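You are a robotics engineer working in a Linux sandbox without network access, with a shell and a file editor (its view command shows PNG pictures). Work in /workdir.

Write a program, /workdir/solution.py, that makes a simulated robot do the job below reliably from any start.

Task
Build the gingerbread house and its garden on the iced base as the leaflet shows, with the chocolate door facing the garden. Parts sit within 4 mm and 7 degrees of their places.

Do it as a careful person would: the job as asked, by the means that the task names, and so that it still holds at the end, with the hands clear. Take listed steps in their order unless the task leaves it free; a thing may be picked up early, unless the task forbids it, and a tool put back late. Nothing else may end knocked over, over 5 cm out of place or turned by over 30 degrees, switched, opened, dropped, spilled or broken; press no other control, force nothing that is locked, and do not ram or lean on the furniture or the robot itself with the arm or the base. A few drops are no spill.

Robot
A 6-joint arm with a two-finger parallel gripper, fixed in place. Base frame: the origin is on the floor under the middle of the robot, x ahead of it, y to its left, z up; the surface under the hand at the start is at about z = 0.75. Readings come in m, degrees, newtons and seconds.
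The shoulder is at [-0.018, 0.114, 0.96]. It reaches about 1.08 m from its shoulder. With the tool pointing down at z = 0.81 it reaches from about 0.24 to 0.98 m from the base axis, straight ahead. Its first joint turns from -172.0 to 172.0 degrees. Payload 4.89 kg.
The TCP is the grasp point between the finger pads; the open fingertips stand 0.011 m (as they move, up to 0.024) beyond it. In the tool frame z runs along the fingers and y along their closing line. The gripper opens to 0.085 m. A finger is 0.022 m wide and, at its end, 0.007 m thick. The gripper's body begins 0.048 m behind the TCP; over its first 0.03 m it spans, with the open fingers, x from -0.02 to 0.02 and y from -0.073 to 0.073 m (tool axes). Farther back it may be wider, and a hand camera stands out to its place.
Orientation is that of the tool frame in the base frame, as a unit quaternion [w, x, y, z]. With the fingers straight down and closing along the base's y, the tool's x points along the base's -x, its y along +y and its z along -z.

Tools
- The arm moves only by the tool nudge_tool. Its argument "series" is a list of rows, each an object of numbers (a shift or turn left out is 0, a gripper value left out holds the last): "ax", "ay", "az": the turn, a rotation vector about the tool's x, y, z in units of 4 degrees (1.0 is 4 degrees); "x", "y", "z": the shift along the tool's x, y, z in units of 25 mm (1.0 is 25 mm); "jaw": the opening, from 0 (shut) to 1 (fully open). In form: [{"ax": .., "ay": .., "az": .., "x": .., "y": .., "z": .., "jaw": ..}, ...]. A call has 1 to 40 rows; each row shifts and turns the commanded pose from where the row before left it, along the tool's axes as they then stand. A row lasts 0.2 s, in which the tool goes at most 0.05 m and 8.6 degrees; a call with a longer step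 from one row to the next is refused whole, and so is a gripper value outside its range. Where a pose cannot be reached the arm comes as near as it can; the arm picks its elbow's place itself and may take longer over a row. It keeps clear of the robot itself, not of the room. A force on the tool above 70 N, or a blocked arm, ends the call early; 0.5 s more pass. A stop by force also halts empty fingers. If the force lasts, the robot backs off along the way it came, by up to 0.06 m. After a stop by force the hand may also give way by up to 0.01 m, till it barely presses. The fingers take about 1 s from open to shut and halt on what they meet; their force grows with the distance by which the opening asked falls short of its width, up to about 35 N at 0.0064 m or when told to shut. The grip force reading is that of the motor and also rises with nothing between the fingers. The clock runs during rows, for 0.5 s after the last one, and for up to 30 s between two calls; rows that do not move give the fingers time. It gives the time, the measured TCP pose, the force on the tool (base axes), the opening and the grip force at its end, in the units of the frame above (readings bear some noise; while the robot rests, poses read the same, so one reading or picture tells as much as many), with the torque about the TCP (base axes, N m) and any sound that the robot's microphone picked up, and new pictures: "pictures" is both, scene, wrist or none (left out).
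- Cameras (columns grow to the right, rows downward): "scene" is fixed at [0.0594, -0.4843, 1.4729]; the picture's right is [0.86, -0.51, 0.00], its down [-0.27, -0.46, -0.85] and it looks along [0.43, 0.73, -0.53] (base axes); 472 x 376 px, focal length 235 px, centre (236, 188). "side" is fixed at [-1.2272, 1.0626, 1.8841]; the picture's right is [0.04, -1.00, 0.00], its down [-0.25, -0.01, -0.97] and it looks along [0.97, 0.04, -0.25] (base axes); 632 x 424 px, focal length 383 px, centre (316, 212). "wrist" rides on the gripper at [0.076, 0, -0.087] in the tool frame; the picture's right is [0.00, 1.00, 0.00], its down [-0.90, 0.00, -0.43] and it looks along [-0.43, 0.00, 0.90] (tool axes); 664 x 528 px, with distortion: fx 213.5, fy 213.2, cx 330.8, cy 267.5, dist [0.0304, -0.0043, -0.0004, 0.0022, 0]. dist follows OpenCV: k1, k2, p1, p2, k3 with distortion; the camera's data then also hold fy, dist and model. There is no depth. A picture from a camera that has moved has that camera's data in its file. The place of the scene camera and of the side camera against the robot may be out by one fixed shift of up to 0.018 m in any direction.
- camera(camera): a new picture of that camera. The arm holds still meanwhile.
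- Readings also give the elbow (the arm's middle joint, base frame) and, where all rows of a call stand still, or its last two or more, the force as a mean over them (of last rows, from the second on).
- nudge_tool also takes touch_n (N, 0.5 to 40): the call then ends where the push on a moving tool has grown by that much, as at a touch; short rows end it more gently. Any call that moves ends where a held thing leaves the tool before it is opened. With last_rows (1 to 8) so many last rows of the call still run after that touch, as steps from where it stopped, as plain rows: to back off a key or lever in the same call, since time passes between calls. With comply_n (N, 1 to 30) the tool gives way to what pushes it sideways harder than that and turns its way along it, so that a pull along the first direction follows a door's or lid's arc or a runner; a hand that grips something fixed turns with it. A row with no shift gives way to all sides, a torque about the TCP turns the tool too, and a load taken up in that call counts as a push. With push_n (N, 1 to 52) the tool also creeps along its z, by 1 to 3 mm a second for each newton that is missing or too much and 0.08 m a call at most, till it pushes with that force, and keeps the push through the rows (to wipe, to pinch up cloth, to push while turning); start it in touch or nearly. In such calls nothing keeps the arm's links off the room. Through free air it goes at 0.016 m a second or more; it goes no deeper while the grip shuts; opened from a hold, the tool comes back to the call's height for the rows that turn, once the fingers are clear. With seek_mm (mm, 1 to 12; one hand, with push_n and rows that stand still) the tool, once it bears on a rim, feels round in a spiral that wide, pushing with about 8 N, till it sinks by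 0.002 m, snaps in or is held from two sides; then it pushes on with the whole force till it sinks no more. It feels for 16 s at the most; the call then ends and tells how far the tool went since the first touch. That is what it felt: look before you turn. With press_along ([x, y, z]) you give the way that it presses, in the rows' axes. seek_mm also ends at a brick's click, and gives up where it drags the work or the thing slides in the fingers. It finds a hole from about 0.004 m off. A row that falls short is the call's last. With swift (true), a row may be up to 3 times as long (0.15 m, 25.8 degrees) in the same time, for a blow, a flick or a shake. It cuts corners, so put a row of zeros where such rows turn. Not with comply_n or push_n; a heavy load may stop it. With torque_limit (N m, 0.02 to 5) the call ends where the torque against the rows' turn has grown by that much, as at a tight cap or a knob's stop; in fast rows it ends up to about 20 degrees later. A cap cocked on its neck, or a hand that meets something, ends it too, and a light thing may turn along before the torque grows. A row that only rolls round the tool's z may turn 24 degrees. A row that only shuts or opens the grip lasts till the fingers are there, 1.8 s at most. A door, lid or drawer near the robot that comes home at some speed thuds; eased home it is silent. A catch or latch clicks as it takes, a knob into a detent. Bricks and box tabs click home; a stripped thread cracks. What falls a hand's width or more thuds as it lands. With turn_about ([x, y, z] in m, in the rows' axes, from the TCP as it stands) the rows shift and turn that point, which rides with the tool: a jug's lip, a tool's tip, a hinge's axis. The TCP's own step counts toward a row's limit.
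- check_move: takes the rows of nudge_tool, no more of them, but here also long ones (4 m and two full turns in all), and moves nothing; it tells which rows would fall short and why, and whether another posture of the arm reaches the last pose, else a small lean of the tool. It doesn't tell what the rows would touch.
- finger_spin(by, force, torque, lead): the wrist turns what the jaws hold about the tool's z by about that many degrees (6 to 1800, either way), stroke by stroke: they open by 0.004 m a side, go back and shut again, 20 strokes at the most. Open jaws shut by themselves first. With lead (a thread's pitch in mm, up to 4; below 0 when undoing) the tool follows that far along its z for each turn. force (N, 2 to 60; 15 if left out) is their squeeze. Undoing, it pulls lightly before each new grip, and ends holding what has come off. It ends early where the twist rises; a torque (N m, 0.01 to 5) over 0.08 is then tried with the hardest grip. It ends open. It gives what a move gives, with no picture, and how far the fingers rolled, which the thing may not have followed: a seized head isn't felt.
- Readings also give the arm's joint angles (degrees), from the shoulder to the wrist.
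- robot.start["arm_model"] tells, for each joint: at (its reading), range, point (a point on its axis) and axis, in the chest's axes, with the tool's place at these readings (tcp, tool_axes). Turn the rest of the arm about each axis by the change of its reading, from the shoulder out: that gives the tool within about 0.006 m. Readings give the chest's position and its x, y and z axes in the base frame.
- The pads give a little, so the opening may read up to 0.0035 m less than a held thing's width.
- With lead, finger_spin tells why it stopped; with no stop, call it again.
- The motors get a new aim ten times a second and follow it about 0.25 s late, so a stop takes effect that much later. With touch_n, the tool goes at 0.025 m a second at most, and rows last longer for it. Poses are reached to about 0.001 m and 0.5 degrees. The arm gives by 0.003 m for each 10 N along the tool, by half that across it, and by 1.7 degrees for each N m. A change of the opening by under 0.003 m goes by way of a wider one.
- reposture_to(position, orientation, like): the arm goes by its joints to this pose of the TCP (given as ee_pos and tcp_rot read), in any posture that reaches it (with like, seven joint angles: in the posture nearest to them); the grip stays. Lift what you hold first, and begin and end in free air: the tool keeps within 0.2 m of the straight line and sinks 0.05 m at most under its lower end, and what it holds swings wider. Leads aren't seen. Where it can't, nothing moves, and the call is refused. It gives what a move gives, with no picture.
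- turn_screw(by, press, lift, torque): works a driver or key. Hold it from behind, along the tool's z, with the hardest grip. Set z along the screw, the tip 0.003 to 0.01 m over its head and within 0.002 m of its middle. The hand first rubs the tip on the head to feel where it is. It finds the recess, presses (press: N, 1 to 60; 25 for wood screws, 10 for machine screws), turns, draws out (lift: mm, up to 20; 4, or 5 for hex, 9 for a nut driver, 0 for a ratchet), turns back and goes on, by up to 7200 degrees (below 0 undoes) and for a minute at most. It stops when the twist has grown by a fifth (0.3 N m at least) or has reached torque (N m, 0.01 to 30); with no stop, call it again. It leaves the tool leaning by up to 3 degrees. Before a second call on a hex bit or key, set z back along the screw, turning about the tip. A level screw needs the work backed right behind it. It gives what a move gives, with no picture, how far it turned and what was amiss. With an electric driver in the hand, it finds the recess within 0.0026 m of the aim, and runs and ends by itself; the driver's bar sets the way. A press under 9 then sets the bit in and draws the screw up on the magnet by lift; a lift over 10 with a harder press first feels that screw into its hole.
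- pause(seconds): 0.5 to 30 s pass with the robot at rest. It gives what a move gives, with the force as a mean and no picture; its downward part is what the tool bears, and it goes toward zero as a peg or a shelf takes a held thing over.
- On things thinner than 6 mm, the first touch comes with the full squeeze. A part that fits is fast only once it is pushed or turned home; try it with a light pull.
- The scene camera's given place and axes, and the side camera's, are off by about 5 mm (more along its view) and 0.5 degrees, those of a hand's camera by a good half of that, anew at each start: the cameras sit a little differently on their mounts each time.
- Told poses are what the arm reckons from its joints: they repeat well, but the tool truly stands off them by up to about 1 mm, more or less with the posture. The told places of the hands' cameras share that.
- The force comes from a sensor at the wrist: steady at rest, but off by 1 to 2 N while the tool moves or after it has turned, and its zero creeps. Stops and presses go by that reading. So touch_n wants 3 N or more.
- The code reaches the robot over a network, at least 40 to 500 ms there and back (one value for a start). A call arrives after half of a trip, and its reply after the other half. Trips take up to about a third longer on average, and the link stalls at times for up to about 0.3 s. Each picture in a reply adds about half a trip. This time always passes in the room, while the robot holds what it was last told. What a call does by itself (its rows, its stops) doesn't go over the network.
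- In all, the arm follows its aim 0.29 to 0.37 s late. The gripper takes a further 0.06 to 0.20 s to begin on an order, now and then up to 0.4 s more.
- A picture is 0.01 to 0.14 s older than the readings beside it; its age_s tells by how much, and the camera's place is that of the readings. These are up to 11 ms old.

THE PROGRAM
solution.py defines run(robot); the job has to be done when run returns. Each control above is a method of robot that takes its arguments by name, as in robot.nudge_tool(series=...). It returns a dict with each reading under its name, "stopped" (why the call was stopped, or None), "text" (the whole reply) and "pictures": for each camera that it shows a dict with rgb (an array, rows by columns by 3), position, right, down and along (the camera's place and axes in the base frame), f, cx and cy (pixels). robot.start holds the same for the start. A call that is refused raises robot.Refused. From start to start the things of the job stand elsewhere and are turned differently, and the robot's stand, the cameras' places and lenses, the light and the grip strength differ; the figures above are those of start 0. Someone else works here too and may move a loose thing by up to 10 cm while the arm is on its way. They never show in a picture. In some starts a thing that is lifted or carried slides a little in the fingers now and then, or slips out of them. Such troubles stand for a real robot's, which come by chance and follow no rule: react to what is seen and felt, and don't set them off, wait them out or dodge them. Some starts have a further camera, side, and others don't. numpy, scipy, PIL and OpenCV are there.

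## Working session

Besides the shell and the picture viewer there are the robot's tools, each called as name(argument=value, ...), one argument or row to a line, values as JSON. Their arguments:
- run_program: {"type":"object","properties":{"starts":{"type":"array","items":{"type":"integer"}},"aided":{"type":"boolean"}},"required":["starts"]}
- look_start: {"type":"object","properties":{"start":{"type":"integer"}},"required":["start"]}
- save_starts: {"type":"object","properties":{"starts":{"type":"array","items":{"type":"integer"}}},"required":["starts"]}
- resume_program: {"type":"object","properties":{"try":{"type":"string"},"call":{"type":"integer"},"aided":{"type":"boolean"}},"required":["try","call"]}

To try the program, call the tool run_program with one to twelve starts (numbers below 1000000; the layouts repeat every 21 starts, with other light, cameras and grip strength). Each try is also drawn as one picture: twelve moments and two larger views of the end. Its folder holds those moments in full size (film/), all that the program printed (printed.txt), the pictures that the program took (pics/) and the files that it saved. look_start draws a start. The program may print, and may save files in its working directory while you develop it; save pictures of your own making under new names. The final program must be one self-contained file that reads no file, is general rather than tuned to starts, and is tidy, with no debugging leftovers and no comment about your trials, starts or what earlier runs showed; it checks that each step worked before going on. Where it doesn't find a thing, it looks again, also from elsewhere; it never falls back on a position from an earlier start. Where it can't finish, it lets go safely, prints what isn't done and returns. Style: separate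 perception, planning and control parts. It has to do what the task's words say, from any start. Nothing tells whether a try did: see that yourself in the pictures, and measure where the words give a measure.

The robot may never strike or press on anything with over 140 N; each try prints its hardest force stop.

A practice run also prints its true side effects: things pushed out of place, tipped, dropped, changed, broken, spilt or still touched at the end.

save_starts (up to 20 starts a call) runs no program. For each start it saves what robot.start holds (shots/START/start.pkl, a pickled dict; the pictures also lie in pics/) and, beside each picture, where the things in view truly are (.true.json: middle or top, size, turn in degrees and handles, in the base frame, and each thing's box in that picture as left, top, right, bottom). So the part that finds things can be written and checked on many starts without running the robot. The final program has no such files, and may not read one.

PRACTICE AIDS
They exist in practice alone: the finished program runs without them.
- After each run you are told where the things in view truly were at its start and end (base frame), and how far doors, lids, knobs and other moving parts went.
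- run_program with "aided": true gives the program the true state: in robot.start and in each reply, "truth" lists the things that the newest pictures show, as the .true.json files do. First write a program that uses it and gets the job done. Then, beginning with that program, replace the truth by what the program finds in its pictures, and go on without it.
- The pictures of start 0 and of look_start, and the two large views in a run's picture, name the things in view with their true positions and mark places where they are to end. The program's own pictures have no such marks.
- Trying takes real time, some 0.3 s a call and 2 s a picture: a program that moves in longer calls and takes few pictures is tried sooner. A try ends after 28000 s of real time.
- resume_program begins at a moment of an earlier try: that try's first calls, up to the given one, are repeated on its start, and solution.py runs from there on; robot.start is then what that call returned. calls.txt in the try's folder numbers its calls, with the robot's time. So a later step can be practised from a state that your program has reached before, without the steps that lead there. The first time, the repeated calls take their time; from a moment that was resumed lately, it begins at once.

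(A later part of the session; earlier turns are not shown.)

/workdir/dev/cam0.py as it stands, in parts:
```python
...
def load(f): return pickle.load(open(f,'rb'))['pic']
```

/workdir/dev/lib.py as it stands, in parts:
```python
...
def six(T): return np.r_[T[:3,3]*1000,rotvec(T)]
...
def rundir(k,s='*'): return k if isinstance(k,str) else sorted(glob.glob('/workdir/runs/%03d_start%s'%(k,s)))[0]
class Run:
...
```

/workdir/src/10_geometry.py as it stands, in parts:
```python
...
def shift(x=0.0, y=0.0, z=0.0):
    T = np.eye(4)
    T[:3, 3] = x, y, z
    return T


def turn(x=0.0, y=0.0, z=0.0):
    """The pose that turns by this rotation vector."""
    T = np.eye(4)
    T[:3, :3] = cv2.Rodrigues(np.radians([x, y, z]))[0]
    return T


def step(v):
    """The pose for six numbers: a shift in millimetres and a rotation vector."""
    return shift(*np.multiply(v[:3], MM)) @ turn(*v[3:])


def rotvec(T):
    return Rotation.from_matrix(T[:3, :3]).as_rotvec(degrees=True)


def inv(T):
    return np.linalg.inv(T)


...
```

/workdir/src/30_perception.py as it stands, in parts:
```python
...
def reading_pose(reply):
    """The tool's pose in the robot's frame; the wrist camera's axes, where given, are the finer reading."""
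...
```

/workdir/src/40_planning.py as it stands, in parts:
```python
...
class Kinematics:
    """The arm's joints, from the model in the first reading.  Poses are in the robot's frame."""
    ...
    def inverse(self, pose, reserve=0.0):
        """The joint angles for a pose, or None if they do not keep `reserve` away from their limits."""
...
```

View /tmp/a.png

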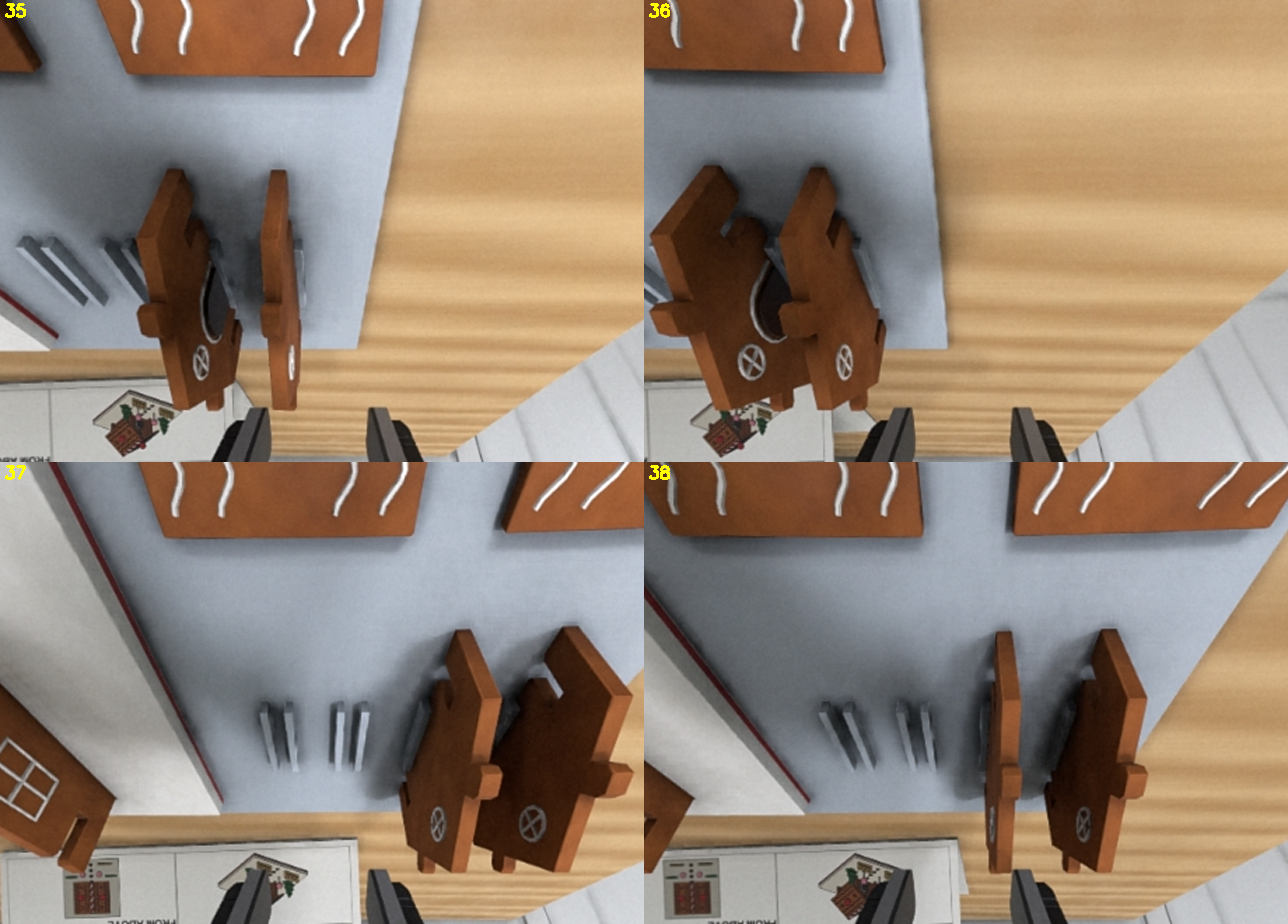

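```bash
cd /workdir/dev; cat > /tmp/t.py <<'E'
from lib import *
for k in (1,0):
    r=Run(12,k); st=pickle.load(open(f'/workdir/shots/{k}/start.pkl','rb')); K=Kinematics(st)
    C=reading_pose(st); prevq=None
    for n,c in r.calls.items():
        if c['call']!='nudge_tool': continue
        if c['stopped']: break
        C0=C
        for row in c['args']['series']:
            C=C@step([25*row.get(a,0) for a in 'xyz']+[4*row.get(a,0) for a in ('ax','ay','az')])
        M=reading_pose(c); e=inv(r.kit)[:3,:3]@(M[:3,3]-C[:3,3])*1000; er=inv(r.kit)[:3,:3]@rotvec(M@inv(C))
        q=K.inverse(C); qm=K.inverse(M); q0=K.inverse(C0)
        if k==1 or n>10: print(n,'err',e,er,'dq',qm-q,'moved',np.round(q-q0,0).astype(int))
E
python3 - < /tmp/t.py; grep -n ' n1 ' ../runs/012_start[01]/log.txt | cut -c1-130
```

```text
1 err [-0.07  0.29 -0.30] [ 0.12 -0.11 -0.16] dq [ 0.02 -0.04  0.13  0.23  0.02  0.19] moved [ 23  37 -49 -26   6 -21]
2 err [ 0.45  0.18  0.01] [-0.11 -0.08 -0.01] dq [ 0.02  0.07 -0.15 -0.12  0.12  0.04] moved [-10  -5  23  27 -14  79]
3 err [ 0.24  0.08 -0.41] [ 0.00 -0.09 -0.08] dq [ 0.00  0.03  0.01  0.06  0.05  0.11] moved [ 11  16 -25 -23  15 -78]
4 err [ 0.15  0.38 -0.20] [ 0.01 -0.07 -0.11] dq [ 0.04  0.06 -0.03  0.09  0.09  0.13] moved [ -8 -26  49  60 -16  -7]
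5 err [ 0.33  0.07 -0.26] [ 0.12 -0.14 -0.11] dq [ 0.01  0.00  0.10  0.24  0.11  0.12] moved [ 11   6 -14 -23  19 -80]
6 err [ 0.14  0.12 -0.14] [ 0.05 -0.09  0.03] dq [ 0.01 -0.01  0.06  0.16  0.04 -0.02] moved [-27  -3  -2  -8  -9  63]
7 err [ 0.38  0.51  0.09] [ 0.23 -0.05 -0.12] dq [-0.03 -0.09  0.19  0.33 -0.06  0.08] moved [ 18  33 -52 -29   4  19]
8 err [ 0.41 -0.31  0.20] [-0.08  0.05 -0.13] dq [-0.04  0.07 -0.19 -0.23 -0.01  0.09] moved [-5  2 -5 -2  1 -5]
9 err [-0.26  0.32 -0.16] [-0.14  0.07 -0.14] dq [ 0.03  0.11 -0.17 -0.23 -0.02  0.17] moved [  2 -41  73  32   0   2]
10 err [ 0.03  0.44  0.24] [-0.24  0.11 -0.19] dq [ 0.03  0.14 -0.32 -0.46  0.02  0.23] moved [-7  3 -5 -1  1 -7]
11 err [ 0.25  0.63 -1.07] [-0.01 -0.12 -0.18] dq [ 0.03  0.15 -0.09  0.07  0.12  0.21] moved [ 28  12 -22  -1  -6  27]
12 err [ 0.68  0.67 -0.82] [-0.02 -0.15 -0.16] dq [ 0.01  0.15 -0.12  0.03  0.15  0.17] moved [ 0  0  0  1  0  0]
13 err [ 0.68  0.32 -0.13] [-0.01 -0.19 -0.17] dq [ 0.01  0.05 -0.07  0.01  0.19  0.18] moved [ 0  3  2  4  0  0]
14 err [ 0.61  0.24 -0.23] [-0.01 -0.19 -0.17] dq [ 0.02  0.05 -0.05  0.02  0.19  0.19] moved [ 0  0  0  0  0  0]
16 err [ 0.31  0.12 -0.13] [ 0.05 -0.23 -0.20] dq [ 0.05  0.01  0.02  0.11  0.22  0.25] moved [ 0 -1 -1 -2  0  0]
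17 err [ 0.79  0.32 -0.32] [-0.00 -0.16 -0.17] dq [ 0.00  0.07 -0.05  0.08  0.15  0.17] moved [-17   0  -4  -4   0 -17]
18 err [ 0.69  0.62 -0.24] [ 0.03 -0.19 -0.16] dq [ 0.03  0.08 -0.08  0.11  0.16  0.19] moved [ 0  1  1  2  0  0]
19 err [ 0.89  0.95  0.39] [ 0.02 -0.11 -0.15] dq [-0.00  0.10 -0.23 -0.06  0.09  0.15] moved [ 0  0  0  0  0  0]
20 err [ 0.94  0.70 -0.13] [ 0.06 -0.16 -0.18] dq [-0.00  0.08 -0.09  0.12  0.11  0.17] moved [ 0  1  1  1  0  0]
21 err [ 1.08  0.70 -0.03] [ 0.02 -0.09 -0.14] dq [-0.03  0.10 -0.16  0.00  0.08  0.12] moved [ 0  0  0  0  0  0]
22 err [ 0.73  0.36 -0.06] [ 0.07 -0.18 -0.20] dq [ 0.00  0.03  0.01  0.17  0.13  0.20] moved [ 0 -3 -2 -5  0  0]
23 err [-0.20  1.02 -1.18] [ 0.09 -0.03 -0.24] dq [ 0.03  0.16 -0.07  0.19  0.03  0.27] moved [21 -1  2  1  0 21]
24 err [ 0.36  1.14 -0.85] [ 0.25  0.04 -0.21] dq [-0.04  0.08  0.06  0.39 -0.06  0.16] moved [ 0  0  0  1  0  0]
25 err [ 0.31  0.56 -1.24] [ 0.32  0.09 -0.21] dq [-0.06  0.03  0.26  0.59 -0.11  0.15] moved [ 0  3  2  4  0  0]
26 err [ 0.31  0.56 -1.14] [ 0.32  0.09 -0.21] dq [-0.06  0.02  0.25  0.58 -0.11  0.15] moved [ 0  0  0  0  0  0]
28 err [ 0.23  0.60 -1.74] [ 0.23  0.14 -0.28] dq [-0.07  0.09  0.20  0.51 -0.16  0.21] moved [ 0 -1 -1 -2  0  0]
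29 err [ 0.33  1.27 -1.30] [ 0.13 -0.11 -0.23] dq [ 0.03  0.19 -0.07  0.28  0.06  0.26] moved [-15  -3   1  -2   0 -15]
30 err [ 0.35  0.96 -1.53] [ 0.10 -0.16 -0.23] dq [ 0.04  0.18 -0.01  0.31  0.12  0.27] moved [ 0  1  1  2  0  0]
31 err [-0.08  0.31 -0.90] [ 0.18 -0.35 -0.16] dq [ 0.11  0.01  0.22  0.52  0.26  0.27] moved [ 0  0  0  0  0  0]
11 err [ 0.10 -0.02  0.35] [ 0.05  0.15 -0.00] dq [-0.08 -0.05  0.02 -0.03 -0.16 -0.08] moved [ 30 -17  26  16  -7  30]
12 err [ 0.57  0.06  0.20] [ 0.14  0.43  0.02] dq [-0.25 -0.06  0.06  0.01 -0.45 -0.27] moved [ 0  1  0  1  0  0]
13 err [ 0.39  0.54  0.26] [ 0.29  0.00 -0.00] dq [-0.06 -0.05  0.12  0.35 -0.08 -0.06] moved [ 0  4  2  5  0  0]
14 err [ 0.32  0.47  0.26] [ 0.29  0.00 -0.00] dq [-0.05 -0.06  0.14  0.36 -0.08 -0.05] moved [ 0  0  0  0  0  0]
16 err [ 0.23  0.30 -0.34] [ 0.21 -0.04  0.01] dq [-0.02  0.00  0.14  0.35 -0.02 -0.03] moved [ 0 -1 -1 -2  0  0]
17 err [ 0.70  0.47 -0.11] [ 0.09 -0.03 -0.01] dq [-0.04  0.06 -0.04  0.11 -0.03 -0.03] moved [-21   2  -7  -5   0 -21]
18 err [ 0.79  0.41 -0.17] [ 0.08 -0.07 -0.05] dq [-0.04  0.06 -0.03  0.14  0.01  0.02] moved [ 0  1  1  2  0  0]
19 err [ 1.19  0.61 -0.55] [ 0.20 -0.06 -0.05] dq [-0.09  0.10  0.01  0.30 -0.07 -0.03] moved [ 0  0  0  0  0  0]
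20 err [ 1.42  0.47 -0.42] [ 0.13 -0.10 -0.07] dq [-0.08  0.10 -0.02  0.24  0.00 -0.01] moved [ 0  1  1  2  0  0]
21 err [ 1.42  0.47 -0.32] [ 0.22 -0.09 -0.07] dq [-0.11  0.06  0.04  0.33 -0.06 -0.04] moved [ 0  0  0  0  0  0]
22 err [ 0.88  0.37 -0.29] [ 0.06 -0.02 -0.00] dq [-0.06  0.08 -0.05  0.09 -0.02 -0.05] moved [ 0 -4 -2 -6  0  0]
23 err [ 1.32 -0.10  0.02] [ 0.00 -0.07 -0.17] dq [-0.11 -0.02  0.02  0.02  0.07  0.07] moved [25 -3  7  3  0 25]
24 err [ 1.14 -0.07  0.04] [ 0.07  0.15 -0.08] dq [-0.18 -0.05  0.07  0.07 -0.16 -0.10] moved [ 0  1  0  1  0  0]
25 err [ 1.39  0.51 -0.27] [ 0.07  0.21 -0.09] dq [-0.22  0.05 -0.01  0.06 -0.22 -0.13] moved [ 0  4  2  5  0  0]
26 err [ 1.32  0.58 -0.27] [ 0.07  0.21 -0.09] dq [-0.22  0.05 -0.02  0.05 -0.22 -0.13] moved [ 0  0  0  0  0  0]
28 err [ 1.47  0.28 -0.67] [ 0.06  0.12 -0.14] dq [-0.20  0.06  0.05  0.14 -0.13 -0.06] moved [ 0 -1 -1 -2  0  0]
29 err [ 1.57  0.24 -0.92] [-0.04 -0.06 -0.17] dq [-0.10  0.16 -0.08  0.08  0.07  0.08] moved [-18  -1  -2  -4   0 -18]
30 err [ 1.84  0.64 -0.65] [-0.08 -0.11 -0.18] dq [-0.07  0.20 -0.20 -0.01  0.14  0.11] moved [ 0  1  1  2  0  0]
31 err [ 1.74  0.54 -0.55] [ 0.01 -0.05 -0.13] dq [-0.11  0.16 -0.13  0.06  0.05  0.02] moved [ 0  0  0  0  0  0]
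32 err [ 1.48  0.73  0.08] [-0.00 -0.14 -0.19] dq [-0.04  0.11 -0.16  0.01  0.13  0.15] moved [ 0  1  1  2  0  0]
33 err [ 1.48  0.73  0.18] [ 0.01 -0.07 -0.13] dq [-0.07  0.10 -0.18 -0.04  0.05  0.06] moved [ 0  0  0  0  0  0]
34 err [ 1.72  0.32  0.38] [-0.02 -0.13 -0.18] dq [-0.08  0.06 -0.14 -0.04  0.13  0.10] moved [ 0 -4 -3 -6  0  0]
35 err [ 1.88 -0.17  0.63] [ 0.12 -0.02  0.14] dq [-0.31 -0.14  0.18  0.16 -0.24 -0.38] moved [31 -4 28 59  1 30]
36 err [ 1.85 -0.15  0.41] [ 0.15 -0.02  0.25] dq [-0.31 -0.11  0.24  0.31 -0.28 -0.48] moved [ 7  2 -3 -2  4  6]
37 err [ 1.14  0.60 -0.04] [-0.03  0.08 -0.15] dq [-0.12  0.05 -0.11 -0.10 -0.04  0.06] moved [-27  -5   7   1 -15 -23]
38 err [ 1.45  0.53  0.22] [-0.07  0.10 -0.22] dq [-0.16 -0.03 -0.10 -0.21 -0.03  0.09] moved [ 7  1 -1  1  4  6]
39 err [ 1.42  0.57  0.23] [-0.01 -0.00  0.09] dq [-0.25 -0.05 -0.00 -0.05 -0.19 -0.28] moved [ 13   0   1   1   8  11]
40 err [ 1.48  0.31  0.27] [-0.04  0.00  0.15] dq [-0.28 -0.11  0.06 -0.06 -0.25 -0.35] moved [ 7  2 -3 -2  4  6]
41 err [ 1.92  0.69  0.15] [ 0.31 -0.07  0.08] dq [-0.31  0.17  0.07  0.49 -0.25 -0.31] moved [-30  -6   8   1 -17 -25]
42 err [ 2.22  0.92  0.02] [-0.06 -0.22  0.06] dq [-0.21  0.05 -0.14 -0.14  0.04 -0.36] moved [ 8  1 -1  1  4  7]
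../runs/012_start0/log.txt:21:  #14 t50.1 n1 [-179.91   56.25   61.27] h90 l0 F[-0.3, 0.0, -0.3] w0.0071 g25.6 
../runs/012_start0/log.txt:33:  #21 t65.8 n1 [ 43.21  40.74  69.87] h90 l0 F[0.2, 0.0, 0.1] w0.016 g0.0 
../runs/012_start0/log.txt:41:  #26 t78.9 n1 [-224.67   55.96   60.97] h90 l0 F[0.1, -0.6, -0.1] w0.0076 g9.2 
../runs/012_start0/log.txt:53:  #33 t94.6 n1 [-42.70  40.94  70.07] h90 l0 F[-0.1, 0.2, 0.0] w0.016 g0.1 
../runs/012_start1/log.txt:21:  #14 t53.5 n1 [-180.23   54.27   61.49] h90 l0 F[1.1, -0.6, 0.2] w0.0075 g20.3 
../runs/012_start1/log.txt:33:  #21 t69.9 n1 [ 42.95  39.71  69.79] h90 l0 F[0.0, 0.5, 0.3] w0.0155 g0.1 
../runs/012_start1/log.txt:41:  #26 t83.6 n1 [-225.56   54.14   60.99] h90 l0 F[0.2, -0.7, 0.0] w0.0075 g6.1 
```

```bash
cd /workdir/dev; head -c 700 ../runs/012_start0/calls.txt; cat > /tmp/t.py <<'E'
from lib import *
def errs(run,k,f):
    r=Run(run,k); st=pickle.load(open(f'/workdir/shots/{k}/start.pkl','rb'))
    C=reading_pose(st); E=[]; 
    for n,c in r.calls.items():
        if c['call']!='nudge_tool': continue
        if c['stopped']: break
        for row in c['args']['series']:
            C=C@step([25*f(row.get(a,0)) for a in 'xyz']+[4*f(row.get(a,0)) for a in ('ax','ay','az')])
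        M=reading_pose(c); E.append(np.r_[(M[:3,3]-C[:3,3])*1000,rotvec(M@inv(C)),n,len(c['args']['series']),'touch_n' in c['args']])
    return np.array(E)
for name,f in (('none',lambda v:v),('3',lambda v:round(v,3)),('2',lambda v:round(v,2))):
    for run,k in ((12,0),(12,1),(10,0),(9,0),(7,0)):
        E=errs(run,k,f)[:,:6]; D=np.diff(E,axis=0); print(name,run,k,len(E),'std',E.std(0),'dstd',D.std(0),'ac',(D[1:]*D[:-1]).mean(0)/D.var(0))
print(errs(12,0,lambda v:v))
E
python3 - < /tmp/t.py
```

```text
1 3.7 s nudge_tool
2 8.4 s nudge_tool
3 12.7 s nudge_tool
4 15.5 s nudge_tool
5 19.8 s nudge_tool
6 25.1 s nudge_tool
7 27.6 s nudge_tool
8 30.0 s nudge_tool
9 34.4 s nudge_tool
10 36.9 s nudge_tool
11 43.1 s nudge_tool
12 45.5 s nudge_tool
13 48.5 s nudge_tool
14 50.1 s nudge_tool
15 50.4 s camera
16 52.8 s nudge_tool
17 56.8 s nudge_tool
18 58.7 s nudge_tool
19 60.9 s nudge_tool
20 63.9 s nudge_tool
21 65.8 s nudge_tool
22 68.0 s nudge_tool
23 72.0 s nudge_tool
24 74.4 s nudge_tool
25 77.4 s nudge_tool
26 78.9 s nudge_tool
27 79.2 s camera
28 81.4 s nudge_tool
29 85.1 s nudge_tool
30 87.0 s nudge_tool
31 89.5 s nudge_tool
32 92.6 s nudge_tool
33 94.6 s nudge_tool
34 96.8 s nudge_tool
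35 10none 12 0 40 std [ 0.58  0.52  0.39  0.12  0.12  0.12] dstd [ 0.26  0.32  0.29  0.12  0.12  0.12] ac [-0.12 -0.17 -0.12 -0.33 -0.22 -0.15]
none 12 1 29 std [ 0.36  0.32  0.56  0.13  0.11  0.06] dstd [ 0.34  0.36  0.47  0.08  0.12  0.06] ac [-0.18 -0.31 -0.43  0.13 -0.32 -0.38]
none 10 0 18 std [ 0.30  0.31  0.31  0.08  0.06  0.17] dstd [ 0.44  0.41  0.39  0.14  0.11  0.20] ac [-0.63 -0.44 -0.09 -0.68 -0.54 -0.43]
none 9 0 23 std [ 0.21  0.15  0.26  0.03  0.05  0.06] dstd [ 0.22  0.21  0.24  0.04  0.07  0.11] ac [-0.43 -0.33 -0.18 -0.21 -0.84 -0.93]
none 7 0 15 std [ 0.57  0.72  0.32  0.13  0.13  0.09] dstd [ 0.59  0.76  0.33  0.16  0.11  0.09] ac [-0.05 -0.10 -0.33 -0.25 -0.15 -0.38]
3 12 0 40 std [ 0.58  0.54  0.39  0.12  0.11  0.12] dstd [ 0.26  0.31  0.31  0.12  0.12  0.12] ac [-0.14 -0.17 -0.12 -0.33 -0.22 -0.15]
3 12 1 29 std [ 0.41  0.34  0.64  0.12  0.11  0.07] dstd [ 0.34  0.38  0.49  0.08  0.12  0.06] ac [-0.18 -0.30 -0.44  0.15 -0.32 -0.36]
3 10 0 18 std [ 0.33  0.33  0.31  0.08  0.06  0.16] dstd [ 0.47  0.42  0.39  0.14  0.11  0.20] ac [-0.63 -0.45 -0.11 -0.69 -0.55 -0.44]
3 9 0 23 std [ 0.22  0.15  0.26  0.03  0.05  0.06] dstd [ 0.22  0.21  0.24  0.04  0.07  0.11] ac [-0.43 -0.32 -0.18 -0.21 -0.84 -0.93]
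3 7 0 15 std [ 0.74  0.80  0.35  0.13  0.13  0.11] dstd [ 0.79  0.90  0.34  0.16  0.11  0.10] ac [-0.07 -0.14 -0.34 -0.25 -0.14 -0.31]
2 12 0 40 std [ 1.29  0.50  0.63  0.13  0.15  0.13] dstd [ 0.39  0.40  0.52  0.12  0.13  0.12] ac [-0.25 -0.23 -0.32 -0.40 -0.13 -0.09]
2 12 1 29 std [ 1.01  0.44  1.32  0.16  0.11  0.04] dstd [ 0.49  0.42  0.76  0.08  0.11  0.06] ac [-0.32 -0.07 -0.28  0.16 -0.28 -0.45]
2 10 0 18 std [ 0.57  0.99  1.06  0.11  0.12  0.22] dstd [ 0.46  0.50  1.01  0.14  0.11  0.24] ac [-0.29 -0.02 -0.04 -0.58 -0.45 -0.39]
2 9 0 23 std [ 0.21  0.15  0.24  0.03  0.05  0.06] dstd [ 0.21  0.22  0.21  0.04  0.07  0.11] ac [-0.43 -0.38 -0.18 -0.21 -0.84 -0.93]
2 7 0 15 std [ 1.76  1.29  0.87  0.16  0.18  0.27] dstd [ 1.83  1.61  0.66  0.18  0.11  0.16] ac [-0.11 -0.28 -0.06 -0.23  0.03 -0.16]
[[-0.14  0.26 -0.50  0.10 -0.05 -0.01  1.00 11.00  0.00]
 [ 0.13  0.27 -0.89 -0.16 -0.00 -0.03  2.00 15.00  0.00]
 [ 0.41 -0.01 -0.27 -0.03 -0.02 -0.08  3.00 16.00  0.00]
 [-0.08  0.20 -0.19 -0.06  0.23 -0.03  4.00  8.00  0.00]
 [ 0.34  0.10 -0.62 -0.04  0.09 -0.14  5.00 16.00  0.00]
 [ 0.32  0.00 -0.62  0.04  0.13  0.12  6.00 15.00  0.00]
 [ 0.48  0.63 -0.67  0.05 -0.05  0.10  7.00  5.00  0.00]
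 [ 0.25  0.31 -0.64  0.10 -0.07  0.12  8.00  5.00  0.00]
 [ 0.16  0.37  0.02  0.11 -0.14  0.17  9.00  8.00  0.00]
 [ 0.29  0.60 -0.11  0.15 -0.14  0.21 10.00  5.00  0.00]
 [ 0.06 -0.08  0.35  0.14  0.07 -0.00 11.00 13.00  0.00]
 [ 0.45 -0.36  0.20  0.40  0.21  0.02 12.00  3.00  0.00]
 [ 0.66  0.10  0.26  0.21 -0.20 -0.00 13.00 10.00  1.00]
 [ 0.56  0.10  0.26  0.21 -0.20 -0.00 14.00  1.00  0.00]
 [ 0.38  0.05 -0.34  0.12 -0.18  0.01 16.00  6.00  0.00]
 [ 0.83 -0.16 -0.11  0.04 -0.09 -0.01 17.00 11.00  0.00]
 [ 0.85 -0.27 -0.17  0.01 -0.11 -0.05 18.00  4.00  0.00]
 [ 1.27 -0.41 -0.55  0.10 -0.18 -0.05 19.00  3.00  0.00]
 [ 1.33 -0.68 -0.42  0.02 -0.17 -0.07 20.00 10.00  1.00]
 [ 1.33 -0.68 -0.32  0.10 -0.22 -0.07 21.00  1.00  0.00]
 [ 0.88 -0.36 -0.29  0.03 -0.06 -0.00 22.00  6.00  0.00]
 [ 0.86 -1.00  0.02 -0.05 -0.05 -0.17 23.00  9.00  0.00]
 [ 0.76 -0.85  0.04  0.15  0.06 -0.08 24.00  3.00  0.00]
 [ 1.34 -0.63 -0.27  0.19  0.10 -0.09 25.00 10.00  1.00]
 [ 1.34 -0.53 -0.27  0.19  0.10 -0.09 26.00  1.00  0.00]
 [ 1.23 -0.85 -0.67  0.13  0.04 -0.14 28.00  5.00  0.00]
 [ 1.27 -0.94 -0.92 -0.07 -0.01 -0.17 29.00 10.00  0.00]
 [ 1.75 -0.85 -0.65 -0.14 -0.02 -0.18 30.00  4.00  0.00]
 [ 1.61 -0.85 -0.55 -0.03 -0.04 -0.13 31.00  4.00  0.00]
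 [ 1.57 -0.53  0.08 -0.10 -0.10 -0.19 32.00 11.00  1.00]
 [ 1.57 -0.53  0.18 -0.04 -0.05 -0.13 33.00  1.00  0.00]
 [ 1.44 -0.99  0.38 -0.11 -0.08 -0.18 34.00  6.00  0.00]
 [ 1.20 -1.45  0.63  0.08 -0.10  0.14 35.00 10.00  0.00]
 [ 1.20 -1.42  0.41  0.09 -0.12  0.25 36.00  4.00  0.00]
 [ 1.23 -0.38 -0.04  0.03  0.08 -0.15 37.00  7.00  0.00]
 [ 1.40 -0.65  0.22  0.02  0.12 -0.22 38.00  4.00  0.00]
 [ 1.40 -0.60  0.23 -0.01  0.00  0.09 39.00  5.00  0.00]
 [ 1.27 -0.83  0.27 -0.03  0.03  0.15 40.00  4.00  0.00]
 [ 1.84 -0.87  0.15  0.17 -0.27  0.08 41.00  7.00  0.00]
 [ 2.22 -0.92  0.02 -0.20 -0.12  0.06 42.00  4.00  0.00]]
```

```bash
cd /workdir; cat > solution.py <<'E'
import numpy as np, pickle
from scipy.spatial.transform import Rotation as R
def run(robot):
    out=[]
    def go(tag,rows,**k):
        o=robot.nudge_tool(series=rows,**k); out.append((tag,rows,k,{a:o[a] for a in ('ee_pos','tcp_rot','joint angles','time')}))
    z=lambda mm,n=1,tail=2:[{'z':mm/25/n}]*n+[{}]*tail
    go('init',[{'z':1.0,'y':-1.5,'az':1.3}]*5+[{}]*2)
    for i in range(4): go('zero',[{}]*3)
    for i in range(12): go('3mm1',z(3*(-1)**i))
    for i in range(12): go('3mm6',z(3*(-1)**i,6))
    for i in range(12): go('12mm1',z(12*(-1)**i))
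    for i in range(12): go('12mm8',z(12*(-1)**i,8))
    for i in range(12): go('12mm8touch',z(12*(-1)**i,8),touch_n=6)
    for i in range(12): go('1.5down',z(1.5))
    for i in range(12): go('0.5up',z(-0.5))
    for i in range(12): go('0.3x',[{'x':0.3/25},{},{}])
    for i in range(8): go('40mm',z(40*(-1)**i,2))
    for i in range(8): go('40mmlong',z(40*(-1)**i,2,10))
    pickle.dump(out,open('out.pkl','wb'))
E
```

```text
(no output)
```

run_program(
  starts=[0],
)

```text
start 0: the program ran to its end; ended at 245 s after 117 calls; force stops 0; side effects: none; picture: runs/013_start0/film.png
truly, at the start (base frame, m): gingerbread wall middle [0.481, 0.389, 0.794], turned -135.0 degrees; door gable middle [0.413, 0.457, 0.808], turned -135.0 degrees; roof panel middle [0.354, 0.283, 0.772], turned 135.0 degrees; biscuit tree middle [0.735, 0.134, 0.799], turned -135.0 degrees; biscuit fence middle [0.803, 0.067, 0.78], turned -135.0 degrees; cake pop middle [0.686, 0.091, 0.766], turned -84.0 degrees; gingerbread wall middle [0.449, 0.421, 0.794], turned -135.0 degrees; plain gable middle [0.378, 0.491, 0.808], turned -135.0 degrees; roof panel middle [0.265, 0.371, 0.772], turned 135.0 degrees; biscuit tree middle [0.767, 0.103, 0.799], turned -135.0 degrees; biscuit fence middle [0.834, 0.035, 0.78], turned -135.0 degrees; cake pop middle [0.732, -0.011, 0.791], turned 135.0 degrees; candy stick middle [0.654, -0.046, 0.77], turned 45.0 degrees; iced base middle [0.569, 0.223, 0.767], turned -45.0 degrees; gingerbread leaflet middle [0.763, 0.476, 0.883], turned -41.0 degrees; grey pastry board middle [0.555, 0.209, 0.761], turned -45.0 degrees
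truly, at the end (base frame, m): gingerbread wall middle [0.481, 0.389, 0.794], turned -135.0 degrees; door gable middle [0.413, 0.457, 0.808], turned -135.0 degrees; roof panel middle [0.354, 0.283, 0.772], turned 135.0 degrees; biscuit tree middle [0.735, 0.134, 0.799], turned -135.0 degrees; biscuit fence middle [0.803, 0.067, 0.78], turned -135.0 degrees; cake pop middle [0.686, 0.091, 0.766], turned -84.0 degrees; gingerbread wall middle [0.449, 0.421, 0.794], turned -135.0 degrees; plain gable middle [0.378, 0.491, 0.808], turned -135.0 degrees; roof panel middle [0.265, 0.371, 0.772], turned 135.0 degrees; biscuit tree middle [0.767, 0.103, 0.799], turned -135.0 degrees; biscuit fence middle [0.834, 0.035, 0.78], turned -135.0 degrees; cake pop middle [0.732, -0.011, 0.791], turned 135.0 degrees; candy stick middle [0.654, -0.046, 0.77], turned 45.0 degrees; iced base middle [0.569, 0.223, 0.767], turned -45.0 degrees; grey pastry board middle [0.555, 0.209, 0.761], turned -45.0 degrees; gingerbread leaflet middle [0.763, 0.476, 0.883], turned -41.0 degrees
```

```bash
cd /workdir/dev; cat > /tmp/t.py <<'E'
from lib import *
out=pickle.load(open(rundir(13,0)+'/out.pkl','rb'))
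st=pickle.load(open(f'/workdir/shots/0/start.pkl','rb')); C=reading_pose(st)
for tag,rows,k,o in out:
    for row in rows: C=C@step([25*row.get(a,0) for a in 'xyz']+[4*row.get(a,0) for a in ('ax','ay','az')])
    M=reading_pose(o); e=six(inv(C)@M); print(tag,np.round(e[:3],1).tolist(),np.round(e[3:],2).tolist())
print(o)
E
python3 - < /tmp/t.py | paste - - | cut -c1-200
```

```text
init [0.4, -0.3, 0.5] [-0.01, 0.23, 0.07]	zero [0.4, -0.2, 0.5] [-0.01, 0.23, 0.07]
zero [0.4, -0.2, 0.5] [0.01, 0.34, 0.07]	zero [0.4, -0.2, 0.5] [-0.01, 0.23, 0.07]
zero [0.4, -0.2, 0.5] [-0.01, 0.23, 0.07]	3mm1 [0.3, 0.1, 0.3] [-0.01, 0.23, 0.07]
3mm1 [0.4, -0.1, 0.2] [-0.01, 0.23, 0.07]	3mm1 [0.2, 0.3, 0.5] [-0.01, 0.23, 0.07]
3mm1 [0.3, -0.0, 0.4] [-0.01, 0.23, 0.07]	3mm1 [0.4, -0.1, 0.2] [-0.01, 0.23, 0.07]
3mm1 [-0.7, -0.1, 0.3] [0.01, 0.34, 0.07]	3mm1 [-0.6, 0.0, 0.2] [-0.01, 0.23, 0.07]
3mm1 [-0.7, -0.1, 0.4] [-0.01, 0.23, 0.07]	3mm1 [-0.7, 0.0, 0.5] [-0.01, 0.23, 0.07]
3mm1 [-0.6, -0.1, 0.2] [0.01, 0.34, 0.07]	3mm1 [-0.8, -0.2, 0.2] [-0.01, 0.23, 0.07]
3mm1 [-0.6, 0.0, 0.2] [-0.01, 0.23, 0.07]	3mm6 [-0.8, 0.0, -0.1] [-0.01, 0.23, 0.07]
3mm6 [-0.6, 0.1, 0.3] [-0.01, 0.23, 0.07]	3mm6 [-0.7, 0.1, 0.2] [-0.01, 0.23, 0.07]
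3mm6 [-0.9, -0.0, -0.2] [-0.01, 0.23, 0.07]	3mm6 [-0.6, 0.3, -0.3] [-0.01, 0.23, 0.07]
3mm6 [-0.7, 0.1, 0.6] [-0.01, 0.23, 0.07]	3mm6 [-0.6, 0.3, 0.3] [-0.01, 0.23, 0.07]
3mm6 [-0.3, 0.0, 0.7] [-0.01, 0.23, 0.07]	3mm6 [-0.5, 0.4, 0.4] [-0.01, 0.23, 0.07]
3mm6 [-0.6, 0.3, 0.9] [-0.01, 0.23, 0.07]	3mm6 [-0.5, 0.4, 0.5] [-0.01, 0.23, 0.07]
3mm6 [-0.6, 0.5, 0.7] [-0.01, 0.23, 0.07]	12mm1 [-0.2, 0.2, 0.1] [0.01, 0.34, 0.07]
12mm1 [-0.2, 0.0, 0.3] [-0.01, 0.23, 0.07]	12mm1 [-0.3, 0.2, 0.3] [0.01, 0.34, 0.07]
12mm1 [-0.0, 0.2, 0.5] [-0.01, 0.23, 0.07]	12mm1 [-0.2, 0.1, 0.4] [0.01, 0.34, 0.07]
12mm1 [-0.0, 0.0, 0.6] [-0.01, 0.23, 0.07]	12mm1 [0.0, -0.1, 0.2] [-0.01, 0.23, 0.07]
12mm1 [0.2, -0.1, 0.6] [-0.01, 0.23, 0.07]	12mm1 [0.3, 0.2, 0.1] [0.01, 0.34, 0.07]
12mm1 [0.1, 0.1, 0.5] [-0.01, 0.23, 0.07]	12mm1 [0.2, 0.0, 0.0] [0.01, 0.34, 0.07]
12mm1 [0.2, 0.0, 0.2] [-0.01, 0.23, 0.07]	12mm8 [-0.7, -0.1, -0.1] [0.01, 0.34, 0.07]
12mm8 [-0.0, 0.2, 0.3] [-0.01, 0.23, 0.07]	12mm8 [0.2, 0.3, 0.1] [-0.01, 0.23, 0.07]
12mm8 [0.3, 0.4, 0.7] [-0.01, 0.23, 0.07]	12mm8 [0.3, 0.2, 0.3] [0.01, 0.34, 0.07]
12mm8 [-0.4, 0.6, 0.3] [-0.01, 0.23, 0.07]	12mm8 [-0.4, 0.4, 0.0] [-0.01, 0.23, 0.07]
12mm8 [-0.5, 0.5, 0.5] [-0.01, 0.23, 0.07]	12mm8 [-0.5, 0.2, 0.6] [0.01, 0.34, 0.07]
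12mm8 [-0.5, 0.5, 0.7] [-0.01, 0.23, 0.07]	12mm8 [-0.6, 0.3, 0.3] [0.01, 0.34, 0.07]
12mm8 [-0.4, 0.6, -0.1] [0.01, 0.34, 0.07]	12mm8touch [-0.2, 0.6, -0.1] [0.01, 0.34, 0.07]
12mm8touch [-0.3, 0.5, 0.2] [-0.01, 0.23, 0.07]	12mm8touch [-0.2, -0.2, 0.0] [0.01, 0.34, 0.07]
12mm8touch [-0.3, 0.1, 0.6] [-0.01, 0.23, 0.07]	12mm8touch [-0.2, -0.1, -0.1] [0.01, 0.34, 0.07]
12mm8touch [-0.2, 0.1, 0.6] [-0.01, 0.23, 0.07]	12mm8touch [-0.1, 0.2, 0.5] [0.01, 0.34, 0.07]
12mm8touch [-0.2, 0.2, 0.2] [-0.01, 0.23, 0.07]	12mm8touch [-0.1, 0.1, 0.4] [0.01, 0.34, 0.07]
12mm8touch [-0.1, 0.3, 0.3] [0.01, 0.34, 0.07]	12mm8touch [0.2, 0.2, -0.2] [0.01, 0.34, 0.07]
12mm8touch [-0.2, 0.4, 0.3] [0.01, 0.34, 0.07]	1.5down [-0.2, 0.4, 0.0] [0.01, 0.34, 0.07]
1.5down [-0.2, 0.4, 0.6] [-0.01, 0.23, 0.07]	1.5down [-0.2, 0.6, 0.0] [-0.01, 0.23, 0.07]
1.5down [-0.1, 0.4, 0.4] [-0.01, 0.23, 0.07]	1.5down [-0.2, 0.4, -0.2] [-0.01, 0.23, 0.07]
1.5down [-0.2, 0.5, 0.2] [0.01, 0.34, 0.07]	1.5down [-0.1, 0.5, -0.1] [0.01, 0.34, 0.07]
1.5down [-0.1, 0.5, 0.2] [0.01, 0.34, 0.07]	1.5down [-0.2, 0.6, -0.2] [-0.01, 0.23, 0.07]
1.5down [-0.1, 0.6, 0.3] [0.01, 0.34, 0.07]	1.5down [-0.2, 0.4, 0.0] [0.01, 0.34, 0.07]
1.5down [-0.1, 0.5, 0.5] [0.01, 0.34, 0.07]	0.5up [-0.2, 0.4, -0.2] [-0.01, 0.23, 0.07]
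0.5up [-0.2, 0.4, 0.3] [-0.01, 0.23, 0.07]	0.5up [-0.1, 0.5, -0.2] [-0.01, 0.23, 0.07]
0.5up [-0.1, 0.5, 0.3] [-0.01, 0.23, 0.07]	0.5up [-0.0, 0.5, 0.0] [-0.01, 0.23, 0.07]
0.5up [-0.0, 0.5, 0.6] [-0.01, 0.23, 0.07]	0.5up [-0.3, 0.6, -0.2] [-0.01, 0.23, 0.07]
0.5up [-0.3, 0.6, 0.4] [-0.01, 0.23, 0.07]	0.5up [-0.2, 0.6, -0.1] [-0.01, 0.23, 0.07]
0.5up [-0.1, 0.6, 0.5] [-0.01, 0.23, 0.07]	0.5up [0.1, 0.7, 0.0] [-0.01, 0.23, 0.07]
0.5up [0.1, 0.7, 0.6] [-0.01, 0.23, 0.07]	0.3x [-0.2, 0.7, 0.6] [-0.01, 0.23, 0.07]
0.3x [-0.5, 0.7, 0.6] [-0.01, 0.23, 0.07]	0.3x [0.1, 0.7, 0.3] [-0.01, 0.23, 0.07]
0.3x [-0.2, 0.7, 0.4] [-0.01, 0.23, 0.07]	0.3x [-0.5, 0.7, 0.4] [-0.01, 0.23, 0.07]
0.3x [-0.8, 0.7, 0.4] [-0.01, 0.23, 0.07]	0.3x [0.0, -0.1, 0.5] [-0.01, 0.23, 0.07]
0.3x [-0.3, -0.1, 0.6] [-0.01, 0.23, 0.07]	0.3x [-0.6, -0.2, 0.6] [-0.01, 0.23, 0.07]
0.3x [0.0, -0.1, 0.4] [-0.01, 0.23, 0.07]	0.3x [-0.3, -0.1, 0.5] [-0.01, 0.23, 0.07]
0.3x [-0.6, -0.1, 0.4] [-0.01, 0.23, 0.07]	40mm [0.2, 0.1, 0.2] [0.01, 0.34, 0.07]
40mm [0.1, -0.0, 0.0] [-0.04, 0.11, 0.07]	40mm [0.0, 0.3, 0.0] [-0.04, 0.11, 0.07]
40mm [-0.1, 0.2, 0.4] [-0.04, 0.11, 0.07]	40mm [-0.2, 0.2, 0.3] [-0.04, 0.11, 0.07]
40mm [-0.4, 0.5, 0.5] [-0.04, 0.11, 0.07]	40mm [-0.3, 0.5, -0.1] [-0.04, 0.11, 0.07]
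40mm [-0.1, 0.4, 0.4] [-0.04, 0.11, 0.07]	40mmlong [-0.1, -0.4, 0.3] [-0.04, 0.11, 0.07]
40mmlong [-0.0, -0.2, 0.1] [-0.04, 0.11, 0.07]	40mmlong [-0.1, 0.0, 0.4] [-0.04, 0.11, 0.07]
40mmlong [-0.1, -0.1, 0.3] [-0.04, 0.11, 0.07]	40mmlong [-0.1, -0.1, 0.1] [-0.04, 0.11, 0.07]
40mmlong [0.0, -0.3, 0.0] [-0.04, 0.11, 0.07]	40mmlong [0.0, -0.0, -0.5] [-0.04, 0.11, 0.07]
40mmlong [0.1, 0.1, 0.2] [-0.04, 0.11, 0.07]	{'ee_pos': [0.4165, 0.25, 0.9185], 'tcp_rot': [-0.001, 0.226, 0.974, 0.0], 'joint angles': [17.0, -0.9, 0.0, 125.8, 124.8, 89.9, 43.1], 'time': 244.8}
```

```bash
cd /workdir; cat src/10_geometry.py > solution.py; cat >> solution.py <<'E'
import pickle
def rp(o):
    T=shift(*o['ee_pos']); T[:3,:3]=Rotation.from_quat(np.roll(o['tcp_rot'],-1)).as_matrix(); return T
def run(robot):
    st={'o':robot.start}; rng=np.random.default_rng(0); log=open('log.txt','w')
    np.set_printoptions(precision=2,suppress=True,floatmode='fixed',sign=' ',linewidth=200)
    def go(*poses,n=1,**k):
        path=[rp(st['o'])]; rows=[]
        for p in poses:
            d=inv(path[-1])@p; m=max(n,int(np.linalg.norm(d[:3,3])/0.04)+1,int(np.linalg.norm(rotvec(d))/7)+1); a=path[-1]
            path+=[a@shift(*d[:3,3]*t)@turn(*rotvec(d)*t) for t in np.arange(1,m+1)/m]
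        for a,b in zip(path,path[1:]):
            d=inv(a)@b; rows.append(dict(zip(("x","y","z","ax","ay","az"),map(float,np.r_[d[:3,3]/0.025,rotvec(d)/4]))))
        st['o']=robot.nudge_tool(series=rows+[{},{}],**k); e=inv(poses[-1])@rp(st['o']); return np.r_[e[:3,3]*1000,rotvec(e)]
    for i in range(14):
        T=shift(rng.uniform(0.42,0.72),rng.uniform(0.1,0.35),0.95)@turn(z=rng.uniform(-50,130))@turn(y=180)
        print('far  ',go(T),file=log)
        for j in range(3): print(' wig',go(shift(z=0.002)@T,T) if i%2 else go(shift(z=0.006)@T,shift(z=0.0015)@T,T),file=log)
        P=rp(st['o'])
        print('  down',go(shift(z=-0.003)@P,n=2,touch_n=6),file=log)
E
```

```text
(no output)
```

run_program(
  starts=[0],
)

```text
start 0: the program ran to its end; ended at 158 s after 70 calls; force stops 0; side effects: none; picture: runs/014_start0/film.png
truly, at the start (base frame, m): gingerbread wall middle [0.481, 0.389, 0.794], turned -135.0 degrees; door gable middle [0.413, 0.457, 0.808], turned -135.0 degrees; roof panel middle [0.354, 0.283, 0.772], turned 135.0 degrees; biscuit tree middle [0.735, 0.134, 0.799], turned -135.0 degrees; biscuit fence middle [0.803, 0.067, 0.78], turned -135.0 degrees; cake pop middle [0.686, 0.091, 0.766], turned -84.0 degrees; gingerbread wall middle [0.449, 0.421, 0.794], turned -135.0 degrees; plain gable middle [0.378, 0.491, 0.808], turned -135.0 degrees; roof panel middle [0.265, 0.371, 0.772], turned 135.0 degrees; biscuit tree middle [0.767, 0.103, 0.799], turned -135.0 degrees; biscuit fence middle [0.834, 0.035, 0.78], turned -135.0 degrees; cake pop middle [0.732, -0.011, 0.791], turned 135.0 degrees; candy stick middle [0.654, -0.046, 0.77], turned 45.0 degrees; iced base middle [0.569, 0.223, 0.767],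 turned -45.0 degrees; gingerbread leaflet middle [0.763, 0.476, 0.883], turned -41.0 degrees; grey pastry board middle [0.555, 0.209, 0.761], turned -45.0 degrees
truly, at the end (base frame, m): gingerbread wall middle [0.481, 0.389, 0.794], turned -135.0 degrees; door gable middle [0.413, 0.457, 0.808], turned -135.0 degrees; roof panel middle [0.354, 0.283, 0.772], turned 135.0 degrees; biscuit tree middle [0.735, 0.134, 0.799], turned -135.0 degrees; biscuit fence middle [0.803, 0.067, 0.78], turned -135.0 degrees; cake pop middle [0.686, 0.091, 0.766], turned -84.0 degrees; gingerbread wall middle [0.449, 0.421, 0.794], turned -135.0 degrees; plain gable middle [0.378, 0.491, 0.808], turned -135.0 degrees; roof panel middle [0.265, 0.371, 0.772], turned 135.0 degrees; biscuit tree middle [0.767, 0.103, 0.799], turned -135.0 degrees; biscuit fence middle [0.834, 0.035, 0.78], turned -135.0 degrees; cake pop middle [0.732, -0.011, 0.791], turned 135.0 degrees; candy stick middle [0.654, -0.046, 0.77], turned 45.0 degrees; iced base middle [0.569, 0.223, 0.767], turned -45.0 degrees; grey pastry board middle [0.555, 0.209, 0.761], turned -45.0 degrees; gingerbread leaflet middle [0.763, 0.476, 0.883], turned -41.0 degrees
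```

```bash
cat /workdir/runs/014_start0/log.txt
```

```text
far   [ 0.34 -0.65 -0.20 -0.13  0.30 -0.06]
 wig [-0.20  0.53 -0.10 -0.19 -0.17 -0.06]
 wig [-0.17 -0.32  0.00  0.24 -0.34 -0.06]
 wig [-0.28  0.60  0.70 -0.13  0.30  0.45]
  down [-0.00  0.29 -1.10 -0.00  0.00  0.00]
far   [ 0.32  0.32  0.40  0.03  0.25  0.06]
 wig [ 0.15  0.68 -0.20 -0.32 -0.07 -0.04]
 wig [-0.10  0.02  0.20  0.41  0.01 -0.04]
 wig [-0.10  0.02 -0.20 -0.32 -0.07  0.06]
  down [-0.23 -0.21 -0.20  0.00  0.00 -0.00]
far   [-0.37 -0.08  0.50 -0.05  0.10 -0.31]
 wig [-0.24  0.07  0.20 -0.05  0.10  0.21]
 wig [ 1.03  0.13 -0.40  0.05 -0.10  0.06]
 wig [-0.68  0.33  0.00  0.05 -0.10  0.06]
  down [ 0.01 -0.28  0.20 -0.00 -0.00  0.00]
far   [ 0.59 -0.18  0.10  0.20  0.16 -0.22]
 wig [ 0.03 -0.13  0.10 -0.40 -0.32 -0.33]
 wig [-0.25 -0.11 -0.50  0.15  0.06  0.29]
 wig [-0.25 -0.11 -0.10  0.15  0.06  0.19]
  down [ 0.16  0.27 -0.00  0.00  0.00 -0.00]
far   [-0.01 -0.69  1.80 -0.01 -0.16  0.10]
 wig [-0.46  0.29 -0.70  0.07 -0.09 -0.47]
 wig [ 0.68 -0.18 -0.10  0.07 -0.09  0.10]
 wig [-0.66  0.32  0.40 -0.06  0.25  0.01]
  down [ 0.10 -0.01 -0.30  0.00  0.00 -0.00]
far   [ 0.50 -0.33  0.60 -0.01 -0.26 -0.08]
 wig [-0.34 -0.37  0.00 -0.03  0.36 -0.08]
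 wig [-0.09  0.35  0.00 -0.16 -0.20 -0.08]
 wig [-0.23  0.20  0.10 -0.05  0.10  0.33]
  down [-0.28 -0.01 -0.20 -0.00  0.00  0.00]
far   [-0.39  0.01  0.00 -0.04 -0.11 -0.13]
 wig [ 0.60 -0.13 -0.70 -0.04 -0.11 -0.24]
 wig [-0.25  0.15  0.10 -0.04 -0.11  0.28]
 wig [-0.11  0.01  0.20 -0.04 -0.11 -0.24]
  down [-0.28 -0.14  0.00 -0.00 -0.00 -0.00]
far   [-0.96  0.40 -0.10 -0.06  0.10  0.00]
 wig [ 0.34 -0.60 -0.40 -0.06  0.10  0.07]
 wig [ 0.39  0.25  0.20 -0.06  0.10  0.07]
 wig [-0.65  0.37  0.20 -0.00 -0.41  0.07]
  down [ 0.13  0.05  0.40 -0.06  0.10  0.00]
far   [ 0.57 -0.03 -0.80 -0.21  0.10  0.17]
 wig [-0.42  0.06 -0.10 -0.21  0.10 -0.34]
 wig [-0.34  0.13  0.10  0.31 -0.15  0.17]
 wig [ 0.75 -0.40  0.20 -0.10  0.05  0.17]
  down [-0.13  0.16 -0.20  0.00  0.00  0.00]
far   [-0.43  0.56 -0.50 -0.13 -0.22 -0.33]
 wig [-0.48 -0.07 -0.20  0.48 -0.10  0.18]
 wig [ 0.07 -0.30  0.00 -0.09  0.35  0.18]
 wig [ 0.03  0.37  0.20 -0.13 -0.22 -0.33]
  down [ 0.13  0.05 -0.10  0.00 -0.00 -0.00]
far   [-0.08  0.45  0.90 -0.11  0.03 -0.03]
 wig [-0.02 -0.58 -0.10 -0.11  0.03 -0.03]
 wig [ 0.01  0.41 -0.20 -0.11  0.03 -0.03]
 wig [ 0.02 -0.04  0.00  0.36  0.04 -0.03]
  down [-0.18  0.09 -0.10  0.03  0.11 -0.00]
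far   [ 0.14  0.08  0.50  0.11  0.01 -0.00]
 wig [ 0.02  0.26 -0.70  0.11  0.01  0.11]
 wig [ 0.91 -0.55  0.10 -0.33 -0.36  0.11]
 wig [-0.82 -0.32  0.00  0.11  0.01  0.11]
  down [ 0.10  0.01 -0.10  0.00  0.00 -0.00]
far   [-1.08  0.05  0.10 -0.04  0.16 -0.12]
 wig [ 0.30  0.44  0.00  0.02  0.26 -0.02]
 wig [-0.08 -0.55  0.00 -0.22 -0.14 -0.02]
 wig [ 0.27 -0.14  0.10  0.22 -0.53 -0.02]
  down [ 0.00  0.00  0.20 -0.00 -0.00  0.00]
far   [ 1.03  0.16 -0.20  0.36 -0.20 -0.21]
 wig [-0.30  0.28 -0.60  0.10  0.24  0.37]
 wig [ 0.01 -0.49  0.10 -0.22 -0.13 -0.09]
 wig [-0.29  0.18  0.50  0.20  0.36 -0.09]
  down [-0.03  0.20  0.10 -0.00  0.00 -0.00]
```

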